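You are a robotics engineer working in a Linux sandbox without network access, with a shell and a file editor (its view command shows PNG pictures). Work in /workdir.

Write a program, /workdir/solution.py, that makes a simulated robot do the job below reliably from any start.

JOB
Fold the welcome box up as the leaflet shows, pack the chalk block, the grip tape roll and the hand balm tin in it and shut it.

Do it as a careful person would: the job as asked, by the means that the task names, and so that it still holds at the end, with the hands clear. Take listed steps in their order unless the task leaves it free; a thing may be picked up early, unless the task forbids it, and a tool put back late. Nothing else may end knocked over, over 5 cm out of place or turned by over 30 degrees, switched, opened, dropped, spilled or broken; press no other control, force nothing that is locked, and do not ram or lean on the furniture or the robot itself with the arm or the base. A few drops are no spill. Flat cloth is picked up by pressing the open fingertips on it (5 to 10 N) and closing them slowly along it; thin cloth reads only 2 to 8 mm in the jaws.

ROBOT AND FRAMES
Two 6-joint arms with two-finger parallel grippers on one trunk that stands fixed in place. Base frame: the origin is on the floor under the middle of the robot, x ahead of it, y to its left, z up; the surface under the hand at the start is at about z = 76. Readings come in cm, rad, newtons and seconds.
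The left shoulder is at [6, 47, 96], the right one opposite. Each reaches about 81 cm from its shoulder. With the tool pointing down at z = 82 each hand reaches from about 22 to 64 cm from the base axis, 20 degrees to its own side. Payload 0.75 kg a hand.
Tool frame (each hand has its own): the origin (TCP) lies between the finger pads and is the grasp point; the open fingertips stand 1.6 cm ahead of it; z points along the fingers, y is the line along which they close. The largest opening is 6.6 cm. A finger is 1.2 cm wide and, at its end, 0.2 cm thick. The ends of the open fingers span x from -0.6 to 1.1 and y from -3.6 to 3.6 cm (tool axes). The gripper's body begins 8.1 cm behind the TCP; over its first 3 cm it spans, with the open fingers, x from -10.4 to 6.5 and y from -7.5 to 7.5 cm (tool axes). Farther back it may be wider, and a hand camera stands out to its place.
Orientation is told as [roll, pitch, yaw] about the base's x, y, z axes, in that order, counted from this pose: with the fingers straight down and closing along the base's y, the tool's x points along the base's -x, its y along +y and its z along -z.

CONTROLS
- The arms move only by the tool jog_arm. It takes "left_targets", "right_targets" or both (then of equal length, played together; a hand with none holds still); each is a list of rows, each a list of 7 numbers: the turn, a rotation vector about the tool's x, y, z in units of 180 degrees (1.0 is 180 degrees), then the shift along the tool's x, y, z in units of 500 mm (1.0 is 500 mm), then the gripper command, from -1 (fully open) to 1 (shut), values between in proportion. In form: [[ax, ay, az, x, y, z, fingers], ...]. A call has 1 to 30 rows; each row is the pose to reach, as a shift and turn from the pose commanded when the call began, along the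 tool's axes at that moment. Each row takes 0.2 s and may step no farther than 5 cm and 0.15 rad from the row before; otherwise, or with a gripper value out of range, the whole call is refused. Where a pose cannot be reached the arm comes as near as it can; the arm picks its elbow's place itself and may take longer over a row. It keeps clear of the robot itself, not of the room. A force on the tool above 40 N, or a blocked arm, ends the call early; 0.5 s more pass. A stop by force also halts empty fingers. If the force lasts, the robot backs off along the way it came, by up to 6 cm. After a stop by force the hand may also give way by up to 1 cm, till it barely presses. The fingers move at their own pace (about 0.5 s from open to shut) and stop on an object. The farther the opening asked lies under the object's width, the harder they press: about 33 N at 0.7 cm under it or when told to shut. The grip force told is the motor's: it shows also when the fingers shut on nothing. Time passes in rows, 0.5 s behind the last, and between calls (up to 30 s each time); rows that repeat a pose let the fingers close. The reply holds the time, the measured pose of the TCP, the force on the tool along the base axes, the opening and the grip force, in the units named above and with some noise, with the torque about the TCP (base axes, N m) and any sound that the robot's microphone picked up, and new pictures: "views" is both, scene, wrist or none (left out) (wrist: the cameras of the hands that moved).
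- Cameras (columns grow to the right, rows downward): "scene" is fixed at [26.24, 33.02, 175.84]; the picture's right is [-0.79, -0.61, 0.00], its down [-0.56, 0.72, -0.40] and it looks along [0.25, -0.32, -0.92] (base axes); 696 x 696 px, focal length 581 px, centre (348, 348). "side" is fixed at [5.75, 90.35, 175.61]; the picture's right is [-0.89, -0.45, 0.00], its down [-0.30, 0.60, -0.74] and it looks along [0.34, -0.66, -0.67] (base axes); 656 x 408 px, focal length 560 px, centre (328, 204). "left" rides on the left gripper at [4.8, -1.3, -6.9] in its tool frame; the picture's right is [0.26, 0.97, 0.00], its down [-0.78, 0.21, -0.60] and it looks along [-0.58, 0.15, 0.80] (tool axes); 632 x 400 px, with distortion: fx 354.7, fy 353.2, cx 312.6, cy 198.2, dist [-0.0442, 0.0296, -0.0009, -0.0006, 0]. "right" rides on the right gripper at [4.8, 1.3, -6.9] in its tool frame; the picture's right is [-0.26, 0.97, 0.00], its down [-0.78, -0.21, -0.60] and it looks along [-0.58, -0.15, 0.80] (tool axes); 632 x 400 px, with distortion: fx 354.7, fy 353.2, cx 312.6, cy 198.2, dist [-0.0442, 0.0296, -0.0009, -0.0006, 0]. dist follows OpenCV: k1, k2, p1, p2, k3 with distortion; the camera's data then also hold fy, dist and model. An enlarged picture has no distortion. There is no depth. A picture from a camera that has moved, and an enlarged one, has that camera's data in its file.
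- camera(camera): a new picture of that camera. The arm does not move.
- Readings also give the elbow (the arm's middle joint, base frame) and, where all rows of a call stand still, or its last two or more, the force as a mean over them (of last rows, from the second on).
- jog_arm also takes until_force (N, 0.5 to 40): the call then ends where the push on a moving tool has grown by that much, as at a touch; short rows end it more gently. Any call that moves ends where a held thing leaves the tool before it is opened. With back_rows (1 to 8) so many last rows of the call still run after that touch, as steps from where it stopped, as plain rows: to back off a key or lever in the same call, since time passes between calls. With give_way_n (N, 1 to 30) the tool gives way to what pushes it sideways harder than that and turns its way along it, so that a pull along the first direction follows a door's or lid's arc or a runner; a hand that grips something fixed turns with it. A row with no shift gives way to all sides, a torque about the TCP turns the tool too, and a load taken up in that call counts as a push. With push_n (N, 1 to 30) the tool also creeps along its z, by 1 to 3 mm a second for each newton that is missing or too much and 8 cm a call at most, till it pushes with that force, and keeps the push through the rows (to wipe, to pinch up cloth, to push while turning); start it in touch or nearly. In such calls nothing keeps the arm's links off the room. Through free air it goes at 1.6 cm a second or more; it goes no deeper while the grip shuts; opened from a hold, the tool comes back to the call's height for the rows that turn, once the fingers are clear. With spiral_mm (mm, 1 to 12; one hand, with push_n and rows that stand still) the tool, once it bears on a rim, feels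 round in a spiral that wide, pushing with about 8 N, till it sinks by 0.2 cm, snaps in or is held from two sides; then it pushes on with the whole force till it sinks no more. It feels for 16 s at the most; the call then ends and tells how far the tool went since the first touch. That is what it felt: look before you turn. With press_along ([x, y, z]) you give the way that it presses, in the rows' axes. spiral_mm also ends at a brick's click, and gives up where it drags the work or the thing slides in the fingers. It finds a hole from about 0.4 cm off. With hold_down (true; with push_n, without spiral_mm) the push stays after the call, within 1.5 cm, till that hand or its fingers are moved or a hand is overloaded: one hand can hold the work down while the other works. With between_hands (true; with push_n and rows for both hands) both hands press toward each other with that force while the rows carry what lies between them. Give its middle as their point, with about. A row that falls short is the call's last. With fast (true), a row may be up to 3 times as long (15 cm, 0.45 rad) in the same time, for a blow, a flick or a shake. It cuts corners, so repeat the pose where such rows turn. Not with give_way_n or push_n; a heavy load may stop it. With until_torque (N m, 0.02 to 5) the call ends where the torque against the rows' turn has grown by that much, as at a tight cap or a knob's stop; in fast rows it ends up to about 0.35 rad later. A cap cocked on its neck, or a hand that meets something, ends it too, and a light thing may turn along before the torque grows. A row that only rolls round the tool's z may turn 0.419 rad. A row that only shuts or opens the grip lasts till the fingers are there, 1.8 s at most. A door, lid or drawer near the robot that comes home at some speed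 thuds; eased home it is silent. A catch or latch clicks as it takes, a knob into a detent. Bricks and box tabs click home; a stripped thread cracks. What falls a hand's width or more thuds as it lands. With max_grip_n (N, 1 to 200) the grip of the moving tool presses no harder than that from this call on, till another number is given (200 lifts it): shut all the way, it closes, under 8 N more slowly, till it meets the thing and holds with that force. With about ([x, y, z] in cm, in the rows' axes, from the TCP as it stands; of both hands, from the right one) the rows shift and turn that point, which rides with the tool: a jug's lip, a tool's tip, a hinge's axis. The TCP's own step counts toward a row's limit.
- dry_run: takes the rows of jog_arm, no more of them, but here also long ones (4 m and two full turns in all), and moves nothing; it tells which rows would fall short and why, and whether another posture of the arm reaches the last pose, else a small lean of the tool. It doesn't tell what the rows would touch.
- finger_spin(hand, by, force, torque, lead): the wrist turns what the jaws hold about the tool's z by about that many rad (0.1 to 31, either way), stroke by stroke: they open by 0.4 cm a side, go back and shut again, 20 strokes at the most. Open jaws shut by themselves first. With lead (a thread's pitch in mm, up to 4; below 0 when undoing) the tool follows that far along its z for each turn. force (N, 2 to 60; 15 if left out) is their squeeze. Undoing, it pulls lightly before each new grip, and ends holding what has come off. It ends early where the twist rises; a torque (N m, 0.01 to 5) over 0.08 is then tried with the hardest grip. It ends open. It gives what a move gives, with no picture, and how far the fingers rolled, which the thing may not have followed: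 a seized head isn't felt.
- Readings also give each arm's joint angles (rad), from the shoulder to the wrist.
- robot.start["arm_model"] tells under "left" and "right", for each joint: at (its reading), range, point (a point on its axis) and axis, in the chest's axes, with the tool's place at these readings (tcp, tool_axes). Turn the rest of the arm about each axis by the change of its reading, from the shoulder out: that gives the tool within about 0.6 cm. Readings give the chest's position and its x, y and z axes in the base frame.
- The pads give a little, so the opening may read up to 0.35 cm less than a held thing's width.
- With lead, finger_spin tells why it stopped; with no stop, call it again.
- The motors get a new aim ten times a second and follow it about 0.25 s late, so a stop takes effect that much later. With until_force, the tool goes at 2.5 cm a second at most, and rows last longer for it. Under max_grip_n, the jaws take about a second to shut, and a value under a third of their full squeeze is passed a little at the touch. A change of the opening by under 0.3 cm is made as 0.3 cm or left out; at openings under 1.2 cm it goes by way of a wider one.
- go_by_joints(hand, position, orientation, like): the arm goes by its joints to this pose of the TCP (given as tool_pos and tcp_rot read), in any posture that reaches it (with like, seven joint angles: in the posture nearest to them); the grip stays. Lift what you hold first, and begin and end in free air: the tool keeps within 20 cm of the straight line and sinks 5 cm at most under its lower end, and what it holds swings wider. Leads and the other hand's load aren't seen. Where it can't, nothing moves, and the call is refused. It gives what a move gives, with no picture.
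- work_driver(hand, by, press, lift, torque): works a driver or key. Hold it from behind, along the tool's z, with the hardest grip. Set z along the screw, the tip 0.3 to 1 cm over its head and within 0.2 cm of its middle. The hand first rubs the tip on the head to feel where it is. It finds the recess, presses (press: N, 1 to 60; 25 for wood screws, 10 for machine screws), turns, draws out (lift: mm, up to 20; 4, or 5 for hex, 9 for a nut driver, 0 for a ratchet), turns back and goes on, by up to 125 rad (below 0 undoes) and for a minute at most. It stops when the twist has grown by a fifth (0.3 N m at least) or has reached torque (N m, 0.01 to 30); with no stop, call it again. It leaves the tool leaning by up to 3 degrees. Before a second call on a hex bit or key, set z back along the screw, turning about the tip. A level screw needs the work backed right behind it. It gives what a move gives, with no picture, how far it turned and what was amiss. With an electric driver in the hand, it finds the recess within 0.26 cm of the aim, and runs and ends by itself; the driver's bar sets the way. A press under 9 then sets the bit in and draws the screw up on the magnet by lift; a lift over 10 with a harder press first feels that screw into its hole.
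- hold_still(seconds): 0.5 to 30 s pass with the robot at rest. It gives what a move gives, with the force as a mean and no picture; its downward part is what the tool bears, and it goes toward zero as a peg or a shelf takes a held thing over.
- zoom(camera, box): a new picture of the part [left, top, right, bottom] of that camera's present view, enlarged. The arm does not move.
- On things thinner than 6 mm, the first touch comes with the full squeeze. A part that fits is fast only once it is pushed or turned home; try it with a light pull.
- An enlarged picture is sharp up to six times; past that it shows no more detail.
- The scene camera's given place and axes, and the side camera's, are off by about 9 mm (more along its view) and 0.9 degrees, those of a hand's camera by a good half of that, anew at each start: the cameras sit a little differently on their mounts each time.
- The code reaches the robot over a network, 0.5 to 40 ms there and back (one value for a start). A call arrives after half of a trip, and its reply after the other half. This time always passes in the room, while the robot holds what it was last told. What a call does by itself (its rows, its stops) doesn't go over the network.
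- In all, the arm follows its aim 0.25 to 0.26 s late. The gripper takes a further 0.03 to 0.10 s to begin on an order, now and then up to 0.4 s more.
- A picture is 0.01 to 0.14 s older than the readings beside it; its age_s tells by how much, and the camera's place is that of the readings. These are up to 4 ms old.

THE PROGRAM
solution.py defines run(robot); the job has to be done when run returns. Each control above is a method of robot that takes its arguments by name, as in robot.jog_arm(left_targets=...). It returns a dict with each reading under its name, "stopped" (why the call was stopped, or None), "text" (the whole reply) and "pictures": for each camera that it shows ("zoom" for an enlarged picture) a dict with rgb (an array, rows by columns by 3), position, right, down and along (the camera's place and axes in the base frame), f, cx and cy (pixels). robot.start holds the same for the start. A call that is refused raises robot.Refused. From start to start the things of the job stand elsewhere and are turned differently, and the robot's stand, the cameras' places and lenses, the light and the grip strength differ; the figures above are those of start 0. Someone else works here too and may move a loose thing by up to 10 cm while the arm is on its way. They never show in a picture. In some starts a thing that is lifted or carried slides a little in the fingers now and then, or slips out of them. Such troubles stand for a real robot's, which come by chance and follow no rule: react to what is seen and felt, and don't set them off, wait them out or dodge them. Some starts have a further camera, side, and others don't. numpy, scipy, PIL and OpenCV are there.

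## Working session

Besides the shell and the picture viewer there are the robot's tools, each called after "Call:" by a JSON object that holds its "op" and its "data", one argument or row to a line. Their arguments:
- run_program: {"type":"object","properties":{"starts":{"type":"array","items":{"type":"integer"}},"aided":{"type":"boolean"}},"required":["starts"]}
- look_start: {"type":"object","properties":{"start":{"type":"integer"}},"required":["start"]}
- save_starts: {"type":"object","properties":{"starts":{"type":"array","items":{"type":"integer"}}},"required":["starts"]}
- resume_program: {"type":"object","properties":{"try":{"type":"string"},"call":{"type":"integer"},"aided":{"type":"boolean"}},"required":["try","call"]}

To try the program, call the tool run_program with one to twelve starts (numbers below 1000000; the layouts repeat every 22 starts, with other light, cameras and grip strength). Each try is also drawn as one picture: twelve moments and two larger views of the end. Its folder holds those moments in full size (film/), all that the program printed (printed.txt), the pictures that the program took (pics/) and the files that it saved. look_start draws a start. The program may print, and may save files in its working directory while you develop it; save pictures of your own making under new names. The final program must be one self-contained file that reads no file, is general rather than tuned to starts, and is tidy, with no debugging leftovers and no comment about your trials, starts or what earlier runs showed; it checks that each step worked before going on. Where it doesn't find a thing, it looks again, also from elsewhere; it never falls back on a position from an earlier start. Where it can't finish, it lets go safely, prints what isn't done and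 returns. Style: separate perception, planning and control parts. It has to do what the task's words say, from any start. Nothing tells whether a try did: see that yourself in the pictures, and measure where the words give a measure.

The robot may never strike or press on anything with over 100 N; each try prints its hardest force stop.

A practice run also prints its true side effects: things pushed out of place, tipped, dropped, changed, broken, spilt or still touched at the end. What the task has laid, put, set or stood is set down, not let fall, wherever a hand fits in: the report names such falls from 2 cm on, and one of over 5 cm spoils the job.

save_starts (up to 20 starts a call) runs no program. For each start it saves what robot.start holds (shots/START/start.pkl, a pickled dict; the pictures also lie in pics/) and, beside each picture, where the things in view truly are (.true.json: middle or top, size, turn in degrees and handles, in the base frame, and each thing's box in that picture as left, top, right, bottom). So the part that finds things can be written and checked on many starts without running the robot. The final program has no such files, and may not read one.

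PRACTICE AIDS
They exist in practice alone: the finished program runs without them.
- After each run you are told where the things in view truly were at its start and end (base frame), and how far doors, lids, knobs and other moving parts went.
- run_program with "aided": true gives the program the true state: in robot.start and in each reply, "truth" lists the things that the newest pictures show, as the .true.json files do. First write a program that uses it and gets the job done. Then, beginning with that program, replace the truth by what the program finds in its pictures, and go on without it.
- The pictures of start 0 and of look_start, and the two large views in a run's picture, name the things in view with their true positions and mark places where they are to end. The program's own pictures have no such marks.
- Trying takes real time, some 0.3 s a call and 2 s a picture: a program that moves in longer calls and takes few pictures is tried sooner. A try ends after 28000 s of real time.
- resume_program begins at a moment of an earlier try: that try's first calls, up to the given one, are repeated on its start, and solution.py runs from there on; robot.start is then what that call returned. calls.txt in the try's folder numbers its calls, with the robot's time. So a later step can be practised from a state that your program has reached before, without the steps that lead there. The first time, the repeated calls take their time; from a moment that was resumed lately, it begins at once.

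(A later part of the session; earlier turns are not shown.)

```bash
cd /workdir; wc -l *.py; cat a_geo.py
```

```text
   292 a_geo.py
   354 b_see.py
   292 b_see_old.py
   290 c_plan.py
    32 cal0.py
   133 d_hand.py
   124 dev.py
    21 e.py
   156 e_job.py
    29 e_roll.py
    68 fit0.py
    51 fitarm.py
   108 geo.py
    85 lib0.py
   127 lib1.py
     8 mk.py
    17 montage.py
    12 plot.py
    19 rect.py
  1379 solution.py
     2 sub.py
    14 t2.py
     9 t3.py
     6 t_find.py
    14 t_log.py
     7 t_obs.py
    14 t_plan.py
    18 t_see.py
    13 top.py
  3694 total
"""Fold the welcome box, pack the chalk block, the grip tape roll and the hand balm tin, and shut it."""
import itertools
import math

import cv2
import numpy as np
from scipy.spatial.transform import Rotation

# ----------------------------------------------------------------------------------------------
# Geometry (cm, degrees unless a name says otherwise)
# ----------------------------------------------------------------------------------------------

UP = np.array([0.0, 0.0, 1.0])
TABLE = 76.0
CARD = 0.3


class Trouble(Exception):
    """A step can't be done."""


def sind(a):
    return math.sin(math.radians(a))


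def cosd(a):
    return math.cos(math.radians(a))


def atan2d(y, x):
    return math.degrees(math.atan2(y, x))


def wrap(a):
    return (a + 180) % 360 - 180


def norm(v):
    return float(np.linalg.norm(v))


def unit(v):
    return np.asarray(v, float) / norm(v)


def heading(a):
    return np.array([cosd(a), sind(a), 0.0])


def turn(vector):
    return cv2.Rodrigues(np.array(vector, float))[0]


def turn_vector(matrix):
    return Rotation.from_matrix(matrix).as_rotvec()


def about(axis, degrees):
    return turn(np.asarray(axis, float) * math.radians(degrees))


def axes_from(z, x):
    z = unit(z)
    x = unit(np.asarray(x, float) - z * (z @ x))
    return np.column_stack([x, np.cross(z, x), z])


def within(polygon, points):
    """Which of the points lie inside the polygon."""
    a = np.asarray(polygon, float)
    b = np.roll(a, -1, 0)
    x, y = points[:, :1], points[:, 1:2]
    rise = np.where(b[:, 1] == a[:, 1], 1.0, b[:, 1] - a[:, 1])
    crossed = ((a[:, 1] > y) != (b[:, 1] > y)) & (x < a[:, 0] + (y - a[:, 1]) * (b[:, 0] - a[:, 0]) / rise)
    return crossed.sum(1) % 2 == 1


# ----------------------------------------------------------------------------------------------
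# Model of the box: x to its right, y towards the lid, the origin under the middle of the base
# ----------------------------------------------------------------------------------------------

def mirrored(half):
    return half + [(-x, y) for x, y in reversed(half)]


def blank_pattern():
    """name: (parent, middle of its crease, the way outward, outline), as the blank lies flat."""
    panels = {
        'base': (None, None, None, mirrored([(8.65, -7.16), (8.65, 7.16)])),
        'front': ('base', (0, -7.16), (0, -1), mirrored([(8.8, -7.16), (8.8, -11.47)])),
        'top': ('front', (0, -11.47), (0, -1), mirrored([(8.4, -11.47), (8.4, -12.14)])),
        'inner': ('top', (0, -12.14), (0, -1), mirrored(
            [(8.4, -12.14), (8.1, -16.22), (6.5, -16.22), (6.33, -16.52), (3.2, -16.52), (3.05, -16.22)])),
        'back': ('base', (0, 7.16), (0, 1), mirrored([(8.65, 7.16), (8.65, 11.47)])),
        'lid': ('back', (0, 11.47), (0, 1), mirrored([(8.3, 11.47), (8.3, 24.8)])),
        'flap': ('lid', (0, 24.8), (0, 1), mirrored([(7.73, 24.8), (6.58, 28.26)])),
    }
    right = {
        'side': ('base', (8.65, 0), (1, 0), [(8.65, -6.9), (12.96, -6.9), (12.96, 6.9), (8.65, 6.9)]),
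        'front ear': ('side', (10.9, -6.83), (0, -1),
                      [(9.0, -6.83), (9.0, -12.39), (11.77, -12.39), (12.78, -10.4), (12.78, -6.83)]),
        'back ear': ('side', (10.9, 6.83), (0, 1),
                     [(9.0, 6.83), (9.0, 11.85), (11.8, 11.85), (12.78, 9.85), (12.78, 6.83)]),
        'wing': ('lid', (8.22, 19), (1, 0), [(8.22, 24.05), (11.73, 22.75), (11.73, 15.9), (11.02, 14.55),
                                            (10.33, 13.46), (9.66, 12.73), (8.95, 12.23), (8.22, 12.1)]),
    }
    for side, s in (('left ', -1), ('right ', 1)):
        for name, (parent, (hx, hy), (ox, oy), outline) in right.items():
            parent = side + parent if parent == 'side' else parent
            panels[side + name] = (parent, (s * hx, hy), (s * ox, oy), [(s * x, y) for x, y in outline])
    return panels


PANELS = blank_pattern()
FLAPS = [name for name in PANELS if name != 'base']


def lineage(name):
    """The flaps whose creases carry this panel, itself included."""
    return [] if name == 'base' else lineage(PANELS[name][0]) + [name]


def carried_by(flaps):
    return [name for name in PANELS if set(flaps) & set(lineage(name))]


class Box:
    """Where the blank lies and how far each crease is bent (0 is flat, 90 is done)."""

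    def __init__(self, x, y, yaw, angles=None):
        self.origin, self.yaw = np.array([x, y, TABLE]), float(yaw)
        self.axes = about(UP, yaw)
        self.angles = {**dict.fromkeys(FLAPS, 0.0), **(angles or {})}
        self._placings = {'base': (self.axes, self.origin)}

    @property
    def height(self):
        return max(self.on(name, x, y)[2] for name, panel in PANELS.items() for x, y in panel[3]) + CARD / 2

    def bent(self, angles):
        return Box(*self.origin[:2], self.yaw, {**self.angles, **angles})

    def moved(self, x, y, yaw):
        return Box(x, y, yaw, self.angles)

    def at(self, x, y, z=0.0):
        return self.origin + self.axes @ np.array([x, y, z], float)

    def placing(self, name):
        """The rotation and the shift that take a point of the flat pattern into the base frame."""
        if name not in self._placings:
            parent, crease, outward, _ = PANELS[name]
            axes, shift = self.placing(parent)
            fold = about([outward[1], -outward[0], 0], self.angles[name])
            pivot = np.array([*crease, CARD / 2])
            self._placings[name] = axes @ fold, shift + axes @ (pivot - fold @ pivot)
        return self._placings[name]

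    def on(self, name, x, y, z=CARD / 2):
        axes, shift = self.placing(name)
        return shift + axes @ np.array([x, y, z], float)

    def crease(self, name):
        """A flap's crease: its middle, its axis, and the way that the flap points when it is unbent."""
        parent, crease, outward, _ = PANELS[name]
        axes, _ = self.placing(parent)
        return self.on(parent, *crease), axes @ [outward[1], -outward[0], 0], axes @ [*outward, 0]


# ----------------------------------------------------------------------------------------------
# Model of an arm. A pose is that of the point between the fingertips, where they truly are.
# ----------------------------------------------------------------------------------------------

DOWN = np.diag([-1.0, 1.0, -1.0])
TIP = np.array([0.27, 0.0, 1.6])
OPEN = 6.6


def spin_y(a):
    c, s = math.cos(a), math.sin(a)
    return np.array([[c, 0, s], [0, 1, 0], [-s, 0, c]])


def spin_z(a):
    c, s = math.cos(a), math.sin(a)
    return np.array([[c, -s, 0], [s, c, 0], [0, 0, 1]])


def picture_pose(picture):
    left, _, right = np.linalg.svd(np.column_stack([picture['right'], picture['down'], picture['along']]))
    return np.array(picture['position'], float), left @ right


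class ArmModel:
    """Kinematics of one arm, with the errors of its joint zeros, of its foot and of its camera mount."""

    UPPER, KINK, FORE, HAND = math.hypot(30, 6), math.atan2(6, 30), 30.0, 20.0
    STIFFNESS = np.array([77.0, 130.0, 300.0, 50.0, 60.0, 40.0])  # N m / rad
    WORK = np.array([42.0, 10.0, TABLE])

    def __init__(self, hand, start):
        given = start['arm_model'][hand]
        self.hand, self.side = hand, -1 if hand == 'left' else 1
        self.shoulder = np.array([6.0, -47.0 * self.side, 96.0])
        self.range = np.delete(np.array(given['range'], float), 2, 0)
        self.error = np.zeros(18)
        tcp, axes = self.read_pose(start)
        place, view = picture_pose(start['pictures'][hand])
        self.mount = axes.T @ (place - tcp), axes.T @ view

    def read_pose(self, reply):
        axes = Rotation.from_euler('xyz', reply[self.hand + '_tcp_rot']).as_matrix() @ DOWN
        return np.array(reply[self.hand + '_tool_pos'], float), axes

    def read_joints(self, reply):
        told = np.delete(np.array(reply[self.hand + '_joint angles'], float), 2)
        finer = self.nominal_joints(*self.read_pose(reply), near=told)
        return finer if finer is not None and np.abs(finer - told).max() < 0.01 else told

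    def picture_joints(self, picture, reply):
        """The joints at the moment of a picture, which was taken at about these readings."""
        place, view = picture_pose(picture)
        axes, near = view @ self.mount[1].T, self.read_joints(reply)
        finer = self.nominal_joints(place - axes @ self.mount[0], axes, near)
        return near if finer is None else finer

    def nominal(self, q):
        swing = spin_z(self.side * q[0])
        fore = swing @ spin_y(q[1] + q[2])
        axes = fore @ spin_z(self.side * q[3]) @ spin_y(q[4]) @ spin_z(self.side * q[5])
        elbow = self.shoulder + self.UPPER * (swing @ spin_y(q[1] + self.KINK))[:, 2]
        return elbow + self.FORE * fore[:, 2] + self.HAND * axes[:, 2], axes

    def nominal_joints(self, tcp, axes, near=None):
        wrist = tcp - self.HAND * axes[:, 2] - self.shoulder
        bend = (wrist @ wrist - self.UPPER ** 2 - self.FORE ** 2) / (2 * self.UPPER * self.FORE)
        if abs(bend) > 1:
            return None
        swing, elbow = math.atan2(wrist[1], wrist[0]), math.acos(bend)
        lift = (math.atan2(math.hypot(*wrist[:2]), wrist[2])
                - math.atan2(self.FORE * math.sin(elbow), self.UPPER + self.FORE * math.cos(elbow)))
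        m = (spin_z(swing) @ spin_y(lift + elbow)).T @ axes
        q = np.array([self.side * swing, lift - self.KINK, elbow + self.KINK, self.side * math.atan2(m[1, 2], m[0, 2]),
                      math.acos(np.clip(m[2, 2], -1, 1)), self.side * math.atan2(m[2, 1], -m[2, 0])])
        return q if near is None else near + (q - near + np.pi) % (2 * np.pi) - np.pi

    def tool(self, q, error=None):
        error = self.error if error is None else error
        tcp, axes = self.nominal(q + error[:6])
        foot = turn(error[9:12])
        return foot @ (tcp - self.WORK) + self.WORK + error[6:9], foot @ axes

    def tip(self, q):
        tcp, axes = self.tool(q)
        return tcp + axes @ TIP, axes

    def camera(self, q, error):
        tcp, axes = self.tool(q, error)
        return tcp + axes @ (self.mount[0] + error[12:15]), axes @ self.mount[1] @ turn(error[15:18])

    def joints(self, tip, axes, near=None):
        """The readings at which the fingertips truly have this pose, or None."""
        foot = turn(self.error[9:12]).T
        tcp = foot @ (tip - axes @ TIP - self.WORK - self.error[6:9]) + self.WORK
        q = self.nominal_joints(tcp, foot @ axes, None if near is None else near + self.error[:6])
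        return None if q is None else q - self.error[:6]

    def margin(self, q):
        """How far the nearest joint is from its end, or the elbow from straight (rad)."""
        if q is None:
            return -1.0
        return min((q - self.range[:, 0]).min(), (self.range[:, 1] - q).min(), q[2] - self.KINK - 0.2, q[4] - 0.1)

    def slack(self, q):
        """How far each joint sags under the arm's weight, and the half width of its dead band (rad)."""
        along = self.nominal(q)[1][:, 2] @ heading(math.degrees(self.side * q[0]))
        fore = math.sin(q[1] + q[2]) + 0.35 * along
        upper = 0.55 * math.sin(q[1] + self.KINK) + 0.45 * fore
        return (np.array([0, 0.0018 - 0.0348 * upper, -0.0038 - 0.0022 * fore, 0, 0, 0]),
                np.array([0.0026, 0.0064 + 0.0175 * upper, 0.0089 - 0.0013 * fore, 0.0031, 0.0041, 0.0028]))

    def jacobian(self, q):
        """The fingertips' shift (cm) for each joint's turn (rad)."""
        def tip(joints):
            tcp, axes = self.nominal(joints)
            return tcp + axes @ TIP
        return np.column_stack([(tip(q + step) - tip(q)) / 1e-4 for step in 1e-4 * np.eye(6)])

    def wind_up(self, q, force):
        """How far the joints' aims have to lead for the fingertips to push with this force (N)."""
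        return self.jacobian(q).T @ force / 100 / self.STIFFNESS if np.any(force) else np.zeros(6)
```

```bash
cd /workdir; cat b_see.py
```

```text
# ----------------------------------------------------------------------------------------------
# Perception
# ----------------------------------------------------------------------------------------------

BLUE = 0.16


def sample(image, pixels, outside=0):
    return cv2.remap(image, pixels[..., 0].astype('f4'), pixels[..., 1].astype('f4'), cv2.INTER_LINEAR,
                     borderMode=cv2.BORDER_CONSTANT, borderValue=outside)


def fill(mask, corners):
    cv2.fillPoly(mask, [np.round(np.asarray(corners) * 16).astype(np.int32)], 1, shift=4)
    return mask


class View:
    """A picture freed of distortion, with its blueness: blue less red, as it is and as a share of the two."""

    def __init__(self, picture):
        self.focal = np.array([picture['f'], picture.get('fy', picture['f'])])
        self.centre = np.array([picture['cx'], picture['cy']])
        self.given = picture_pose(picture)
        lens = np.vstack([np.c_[np.diag(self.focal), self.centre], [0, 0, 1]]), picture.get('dist', np.zeros(5))
        self.rgb = cv2.undistort(picture['rgb'], *lens)
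        self.hidden = (cv2.undistort(np.full(self.rgb.shape[:2], 255, np.uint8), *lens) < 250).astype(np.uint8)
        smooth = cv2.GaussianBlur(self.rgb.astype('f4'), (0, 0), 0.7)
        self.excess = smooth[..., 2] - smooth[..., 0]
        self.blue = self.excess / (smooth[..., 2] + smooth[..., 0] + 12)
        rows, columns = np.indices(self.hidden.shape)
        self.rays = np.dstack([(np.dstack([columns, rows]) - self.centre) / self.focal, np.ones(rows.shape)])

    def project(self, pose, points):
        local = (points - pose[0]) @ pose[1]
        return local[..., :2] / np.maximum(local[..., 2:], 0.1) * self.focal + self.centre

    def hide_fingers(self, pose, tool, opening):
        mask = np.zeros_like(self.hidden)
        corners = [(-0.35, 0, 1.65), (0.9, 0, 1.65), (-0.35, 0.25, 1.65), (0.9, 0.25, 1.65),
                   (-1.6, 0, -5.8), (2.2, 0, -5.8), (-1.6, 3.2, -5.8), (2.2, 3.2, -5.8)]
        for side in (-1, 1):
            points = np.array([(x, side * (opening / 2 + y), z) for x, y, z in corners]) @ tool[1].T + tool[0]
            fill(mask, cv2.convexHull(self.project(pose, points).astype('f4')))
        self.hidden |= cv2.dilate(mask, np.ones((9, 9), np.uint8))


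def borders(name):
    """A panel's borders: the two ends, the way out of the panel, and whether the card is cut there."""
    outline = np.array(PANELS[name][3], float)
    creases = [PANELS[flap][1:3] for flap in FLAPS if name in (flap, PANELS[flap][0])]
    for a, b in zip(outline, np.roll(outline, -1, 0)):
        middle, way = (a + b) / 2, unit([b[1] - a[1], a[0] - b[0]])
        way = -way if within(outline, middle[None] + 0.02 * way)[0] else way
        yield a, b, way, not any(abs(way @ out) > 0.99 and abs((middle - at) @ out) < 0.1 for at, out in creases)


def facets(name):
    """A panel's surfaces: corners, normal, and whether it is printed blue."""
    outline = PANELS[name][3]
    faces = [([(x, y, z) for x, y in outline], (0, 0, up), True) for z, up in ((0, -1), (CARD, 1))]
    faces += [([(*a, 0), (*b, 0), (*b, CARD), (*a, CARD)], (*way, 0), not cut) for a, b, way, cut in borders(name)]
    return [(np.array(corners, float), np.array(normal, float), printed) for corners, normal, printed in faces]


def border_points(name, step=0.4):
    """Rows of x, y, the way out of the panel, and whether the card is cut there."""
    rows = []
    for a, b, way, cut in borders(name):
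        count = int((norm(b - a) - 0.4) / step) + 1 if norm(b - a) > 0.6 else 0
        rows += [(*((a + b) / 2 + unit(b - a) * step * (i - (count - 1) / 2)), *way, cut) for i in range(count)]
    return np.array(rows)


FACETS = {name: facets(name) for name in PANELS}
BORDER_POINTS = {name: border_points(name) for name in PANELS}


def in_front(corners, nearest=1.0):
    """The part of a polygon, given in a camera's frame, that lies before the camera."""
    kept = []
    for a, b in zip(corners, np.roll(corners, -1, 0)):
        if a[2] >= nearest:
            kept.append(a)
        if (a[2] >= nearest) != (b[2] >= nearest):
            kept.append(a + (b - a) * (nearest - a[2]) / (b[2] - a[2]))
    return np.array(kept)


def paint(view, pose, box, names, canvas=None):
    """Draws panels over a canvas that holds, for each pixel, one over its depth and whether it is blue."""
    nearness, blue = [layer.copy() for layer in canvas] if canvas else np.zeros((2, *view.hidden.shape), 'f4')
    size = np.array(view.hidden.shape[::-1])
    for name in names:
        axes, shift = box.placing(name)
        axes, shift = pose[1].T @ axes, (shift - pose[0]) @ pose[1]
        for corners, normal, printed in FACETS[name]:
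            corners, normal = corners @ axes.T + shift, axes @ normal
            offset = corners[0] @ normal
            corners = in_front(corners) if corners[:, 2].min() < 1 else corners
            if offset > -1e-3 or len(corners) < 3:
                continue
            pixels = corners[:, :2] / corners[:, 2:] * view.focal + view.centre
            low, high = np.clip([pixels.min(0), pixels.max(0) + 2], 0, size).astype(int)
            if (high > low).all():
                part = slice(low[1], high[1]), slice(low[0], high[0])
                near = np.clip(view.rays[part] @ normal / offset, 1 / corners[:, 2].max(), 1 / corners[:, 2].min())
                drawn = (fill(np.zeros(near.shape, np.uint8), pixels - low) > 0) & (near > nearness[part])
                nearness[part][drawn], blue[part][drawn] = near[drawn], printed
    return nearness, blue


class Outline:
    """The points of the box's borders at which a camera should see blue end."""

    def __init__(self, view, pose, box, names):
        owners, flat, ways, senses = [], [], [], []
        for name in names:
            points, way, cut = np.split(BORDER_POINTS[name], [2, 4], 1)
            axes, shift = box.placing(name)
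            eye = (pose[0] - shift) @ axes
            cut, end_shows, near = cut[:, 0] > 0, ((eye[:2] - points) * way).sum(1) > 0, CARD * (eye[2] > CARD / 2)
            for chosen, level, sense in ((cut | ~end_shows, near, 1), (~cut & end_shows, CARD - near, 1),
                                         (cut & end_shows, CARD - near, -1)):
                owners += [name] * chosen.sum()
                senses += [sense * (1 if near else -1)] * chosen.sum()
                flat.append(np.c_[points[chosen], np.full(chosen.sum(), level)])
                ways.append(np.c_[way[chosen], np.zeros(chosen.sum())])
        self.names, self.flat = np.array(owners), np.vstack(flat)
        self.alongs = np.cross(np.vstack(ways), UP) * np.array(senses)[:, None]
        points, pixels, normals = self.drawn(view, pose, box)
        nearness, blue = paint(view, pose, box, PANELS)
        track = pixels[:, None] + np.array([-3.5, -1.8, 1.6, 2.4])[:, None] * normals[:, None]
        blue, depth = sample(blue, track), (points - pose[0]) @ pose[1][:, 2]
        keep = ((blue[:, :2] > 0.6).all(1) & (blue[:, 2:] < 0.4).all(1) & (depth > 3)
                & (sample(nearness, pixels[:, None])[:, 0] * (depth - 0.6) < 1))
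        self.names, self.flat, self.alongs = self.names[keep], self.flat[keep], self.alongs[keep]

    def drawn(self, view, pose, box):
        """The points, their pixels and the ways in the picture in which the blue ends."""
        points, alongs = np.zeros_like(self.flat), np.zeros_like(self.flat)
        for name in set(self.names):
            mine, (axes, shift) = self.names == name, box.placing(name)
            points[mine], alongs[mine] = self.flat[mine] @ axes.T + shift, self.alongs[mine] @ axes.T
        pixels = view.project(pose, points)
        along = view.project(pose, points + 0.02 * alongs) - pixels
        return points, pixels, np.c_[along[:, 1], -along[:, 0]] / (np.linalg.norm(along, axis=1, keepdims=True) + 1e-9)


def blue_ends(view, pixels, normals, radii):
    """How far along its normal from each pixel the blue ends, and whether it does within the radius."""
    steps = np.arange(-math.ceil(radii.max()) - 3, math.ceil(radii.max()) + 3.1, 0.5)
    track = pixels[:, None] + steps[None, :, None] * normals[:, None]
    excess, share, blocked = sample(view.excess, track), sample(view.blue, track), sample(view.hidden, track, 1) > 0
    fall, places = excess[:, 4:-8] - excess[:, 8:-4], steps[6:-6]
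    likely = ((share[:, :-12] > BLUE) & (share[:, 10:-2] < 0.08) & ~blocked[:, :-12] & ~blocked[:, 12:]
              & (np.abs(places) <= radii[:, None]) & (fall > 3))
    strength = fall / np.maximum(excess[:, :-12] - excess[:, 10:-2], 6)
    score = likely * np.minimum(strength, 1) * np.exp(-(places / radii[:, None]) ** 2)
    rows, best = np.arange(len(pixels))[:, None], score.argmax(1)[:, None]
    near = np.clip(best + np.arange(-5, 6), 0, len(places) - 1)
    weights = np.maximum(fall[rows, near] - 0.5 * fall[rows, near].max(1, keepdims=True), 0) + 1e-6
    return (places[near] * weights).sum(1) / weights.sum(1), score.max(1) > 0


def likeliest_bend(view, pose, box, choices):
    """Of several settings of the same creases, the one whose drawing is most like the picture."""
    moving = carried_by(choices[0])
    evidence = np.clip((view.blue - 0.08) / 0.1, -1, 1) * (1 - view.hidden)
    rest = paint(view, pose, box, [name for name in PANELS if name not in moving])
    return max(choices, key=lambda angles: (paint(view, pose, box.bent(angles), moving, rest)[1] * evidence).sum())


class TableMap:
    """A picture laid onto the table top as a grid."""

    CELL, CORNER, SHAPE = 0.5, np.array([10.0, -45.0]), (170, 250)
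    PLACES = np.stack(np.indices(SHAPE), -1) * CELL + CORNER

    def __init__(self, view, pose, height=TABLE):
        self.eye = pose[0]
        pixels = view.project(pose, np.dstack([self.PLACES, np.full(self.SHAPE, height)]))
        self.rgb, self.seen = sample(view.rgb, pixels).astype('f4'), sample(view.hidden, pixels, 1) == 0
        self.blue = sample(view.blue, pixels) * self.seen

    @classmethod
    def stamp(cls, box, eye=None):
        """The cells round a box's origin that it covers, from above or as seen from an eye."""
        shape = np.zeros((131, 131), np.uint8)
        for name, (_, _, _, outline) in PANELS.items():
            corners = np.array([box.on(name, x, y) for x, y in outline])
            if eye is not None:
                corners = eye + (corners - eye) * (eye[2] - TABLE) / np.maximum(eye[2] - corners[:, 2:], 2)
            fill(shape, ((corners - box.origin)[:, :2] / cls.CELL + 65)[:, ::-1])
        return shape

    def clutter(self, box):
        """From 0 to 1, how unlike the table round the box each cell looks."""
        tint = cv2.GaussianBlur(np.log(self.rgb + 8), (0, 0), 1)
        tint = np.dstack([tint[..., 0] - tint[..., 1], tint[..., 2] - tint[..., 1], 0.08 * tint[..., 1]])
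        away = np.linalg.norm(self.PLACES - box.origin[:2], axis=2)
        card = cv2.dilate(((self.blue > BLUE) & (away < 33)).astype(np.uint8), np.ones((7, 7), np.uint8)) > 0
        unlike = np.linalg.norm(tint - np.median(tint[self.seen & ~card & (away < 22)], 0), axis=2)
        return np.where(self.seen, np.clip(unlike / 0.04 - 1, 0, 1) * ~card, 0.2).astype('f4')

    def find(self, box, turns, spread=np.inf):
        """The box, turned by one of these angles and shifted by about so much, that best explains the blue."""
        evidence = (self.blue > BLUE).astype('f4') - (self.blue < -0.06)
        strayed = 10 * (np.linalg.norm(self.PLACES - box.origin[:2], axis=2) / spread) ** 2
        best = -np.inf, box
        for yaw in box.yaw + np.asarray(turns):
            shape = self.stamp(box.moved(*box.origin[:2], yaw), self.eye)
            rim = cv2.dilate(shape, np.ones((7, 7), np.uint8)) - shape
            score = cv2.filter2D(evidence, -1, shape.astype('f4') - rim, borderType=cv2.BORDER_CONSTANT) - strayed
            cell = np.unravel_index(score.argmax(), score.shape)
            if score[cell] > best[0]:
                best = score[cell], box.moved(*self.PLACES[cell], yaw)
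        return best[1]


class Tracker:
    """One estimate, with its covariance, of the cameras' and the arms' errors and of the box."""

    PARTS = {'left': slice(0, 18), 'right': slice(18, 36), 'scene': slice(36, 42)}
    POSE, ANGLES, SIZE = slice(42, 45), slice(45, 45 + len(FLAPS)), 45 + len(FLAPS)

    def __init__(self, models, box):
        self.models = models
        joints, mount = [0.03, 0.02, 0.02, 0.06, 0.04, 0.04], [0.45] * 3 + [0.007] * 3
        spread = (joints + [0.01, 0.01, 0.3, 0.005, 0.005, 1e-4] + mount + joints + [0.5, 0.5, 0.3, 0.005, 0.005, 0.01]
                  + mount + [0.9] * 3 + [0.015] * 3 + [2.0, 2.0, 4.0] + [0.05] * len(FLAPS))
        self.state, self.cover = self.holding(np.zeros(self.SIZE), box), np.diag(np.square(spread))
        self.support, self.strayed, self.loose = {}, 0.0, []

    @property
    def box(self):
        return self.box_of(self.state)

    def box_of(self, state):
        return Box(*state[self.POSE], dict(zip(FLAPS, state[self.ANGLES])))

    def holding(self, state, box):
        return np.r_[state[:self.POSE.start], box.origin[:2], box.yaw, [box.angles[name] for name in FLAPS]]

    def doubt(self, name):
        i = self.ANGLES.start + FLAPS.index(name)
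        return math.sqrt(self.cover[i, i])

    def expect(self, box, shift=0.0, loose=(), stirred=0.0):
        """The box should now be like this, give or take a shift and a little at each crease. Each loose entry
        names creases that bend together, and the least and the most that they may stand at."""
        self.state, self.strayed = self.holding(self.state, box), math.hypot(self.strayed, shift)
        self.loose += [entry for entry in loose if entry not in self.loose]
        unknown = [name for names, _, _ in loose for name in names]
        more = [10 if name in unknown else stirred if box.angles[name] > 3 else stirred / 5 for name in FLAPS]
        self.cover += np.diag(np.square([0.0] * self.POSE.start + [shift, shift, 3 * shift] + more))

    def view_of(self, camera, picture, reply=None):
        """A picture, ready for use, with the joints at which a hand's camera took it."""
        view = View(picture)
        view.camera, view.joints = camera, None
        if camera in self.models:
            view.joints = self.models[camera].picture_joints(picture, reply)
            view.hide_fingers(self.pose_of(view), self.models[camera].tool(view.joints), reply[camera + '_grip_width'])
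        return view

    def pose_of(self, view, state=None):
        """Where the camera truly stood; a longer state ends with a wobble of this one picture."""
        state = self.state if state is None else state
        error = state[self.PARTS[view.camera]]
        if view.joints is None:
            place, axes = view.given[0] + error[:3], turn(error[3:]) @ view.given[1]
        else:
            place, axes = self.models[view.camera].camera(view.joints, error)
        wobble = state[self.SIZE:] if len(state) > self.SIZE else np.zeros(6)
        return place + wobble[:3], turn(wobble[3:]) @ axes

    def slopes(self, view, state, names, points, normals):
        """How far each point moves along its normal in the picture for a change of each part of the state."""
        box, pose = self.box_of(state), self.pose_of(view, state)
        local = (points - pose[0]) @ pose[1]
        depth = np.maximum(local[:, 2:], 0.1)
        pull = np.c_[normals, -(normals * local[:, :2]).sum(1, keepdims=True) / depth] * view.focal[0] / depth
        pull = pull @ pose[1].T
        by_camera = -np.c_[pull, np.cross(points - pose[0], pull)]
        slopes = np.zeros((len(points), self.SIZE + 6))
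        slopes[:, self.SIZE:] = by_camera
        for i in range(self.PARTS[view.camera].start, self.PARTS[view.camera].stop):
            place, axes = self.pose_of(view, state + 1e-4 * (np.arange(len(state)) == i))
            small = axes @ pose[1].T
            slopes[:, i] = by_camera @ np.r_[place - pose[0], small[2, 1], small[0, 2], small[1, 0]] / 1e-4
        slopes[:, self.POSE] = np.c_[pull[:, :2], np.radians(np.cross(points - box.origin, pull)[:, 2])]
        for i, flap in enumerate(FLAPS, self.ANGLES.start):
            carried = np.isin(names, carried_by([flap]))
            pivot, axis, _ = box.crease(flap)
            slopes[carried, i] = np.radians(np.cross(points[carried] - pivot, pull[carried]) @ axis)
        return slopes

    def fit(self, view, guess, names, radii):
        """Draws the estimate, from a guess, onto these panels' borders, seeking them within ever fewer pixels."""
        prior, state = np.r_[guess[:self.SIZE], np.zeros(6)], np.r_[guess, np.zeros(6)][:self.SIZE + 6]
        prior[:self.POSE.start] = self.state[:self.POSE.start]
        cover = np.diag(np.r_[np.zeros(self.SIZE), [0.03 ** 2] * 3, [0.0015 ** 2] * 3])
        cover[:self.SIZE, :self.SIZE] = self.cover
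        known = np.linalg.inv(cover)
        for i, widest in enumerate(radii):
            pose, box = self.pose_of(view, state), self.box_of(state)
            if i % 2 == 0:
                outline = Outline(view, pose, box, names)
            if not len(outline.names):
                return state, self.cover, {}
            points, pixels, normals = outline.drawn(view, pose, box)
            slopes = self.slopes(view, state, outline.names, points, normals)
            radius = np.minimum(3 + 3 * np.sqrt(((slopes @ cover) * slopes).sum(1)), widest)
            offsets, found = blue_ends(view, pixels, normals, radius)
            scale, change = np.maximum(radius / 5, 0.7), np.zeros(len(state))
            for _ in range(5):
                weights = found / (4 * (scale ** 2 + (offsets - slopes @ change) ** 2))
                system = known + slopes.T @ (slopes * weights[:, None])
                change = np.linalg.solve(system, slopes.T @ (weights * offsets) - known @ (state - prior))
            state = state + change
        shown = (sample(view.hidden, np.stack([pixels - 4 * normals, pixels + 4 * normals], 1), 1) == 0).all(1)
        met = shown & found & (np.abs(offsets - slopes @ change) < 1.5)
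        self.drawing = pixels, shown, met
        return state, np.linalg.inv(system)[:self.SIZE, :self.SIZE], {
            name: np.array([met[outline.names == name].sum(), shown[outline.names == name].sum()]) for name in PANELS}

    def observe(self, view):
        """Takes a picture in if the estimate can be made to explain it, loose creases included; tells whether."""
        guess, radii = self.state, (45, 32, 22, 14, 9, 6, 4, 3)
        if self.strayed > 0.7:
            turns = np.arange(-1, 1.01, 0.1) * 9 * self.strayed
            guess = self.holding(guess, TableMap(view, self.pose_of(view)).find(self.box, turns, self.strayed))
        if self.loose:
            moving = carried_by([name for names, _, _ in self.loose for name in names])
            guess, radii = self.fit(view, guess, [name for name in PANELS if name not in moving], radii)[0], radii[4:]
            ranges = [np.arange(least, most + 1, 2.5 * len(self.loose) / len(names)) for names, least, most in self.loose]
            choices = [{name: angle for (names, _, _), angle in zip(self.loose, angles) for name in names}
                       for angles in itertools.product(*ranges)]
            box = self.box_of(guess)
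            guess[:self.SIZE] = self.holding(guess, box.bent(likeliest_bend(view, self.pose_of(view, guess), box, choices)))
        state, cover, self.support = self.fit(view, guess, list(PANELS), radii)
        if not self.borne_out(PANELS, 30) or not all(self.borne_out(carried_by(names), 6) for names, _, _ in self.loose):
            return False
        self.state, self.cover, self.strayed, self.loose = state[:self.SIZE], cover, 0.0, []
        for hand, model in self.models.items():
            model.error = self.state[self.PARTS[hand]].copy()
        return True

    def borne_out(self, names, least):
        """Whether the last picture showed these panels' borders where the estimate has them."""
        met, shown = sum((self.support.get(name, 0) for name in names), np.zeros(2))
        return met >= max(least, 0.55 * shown)
```

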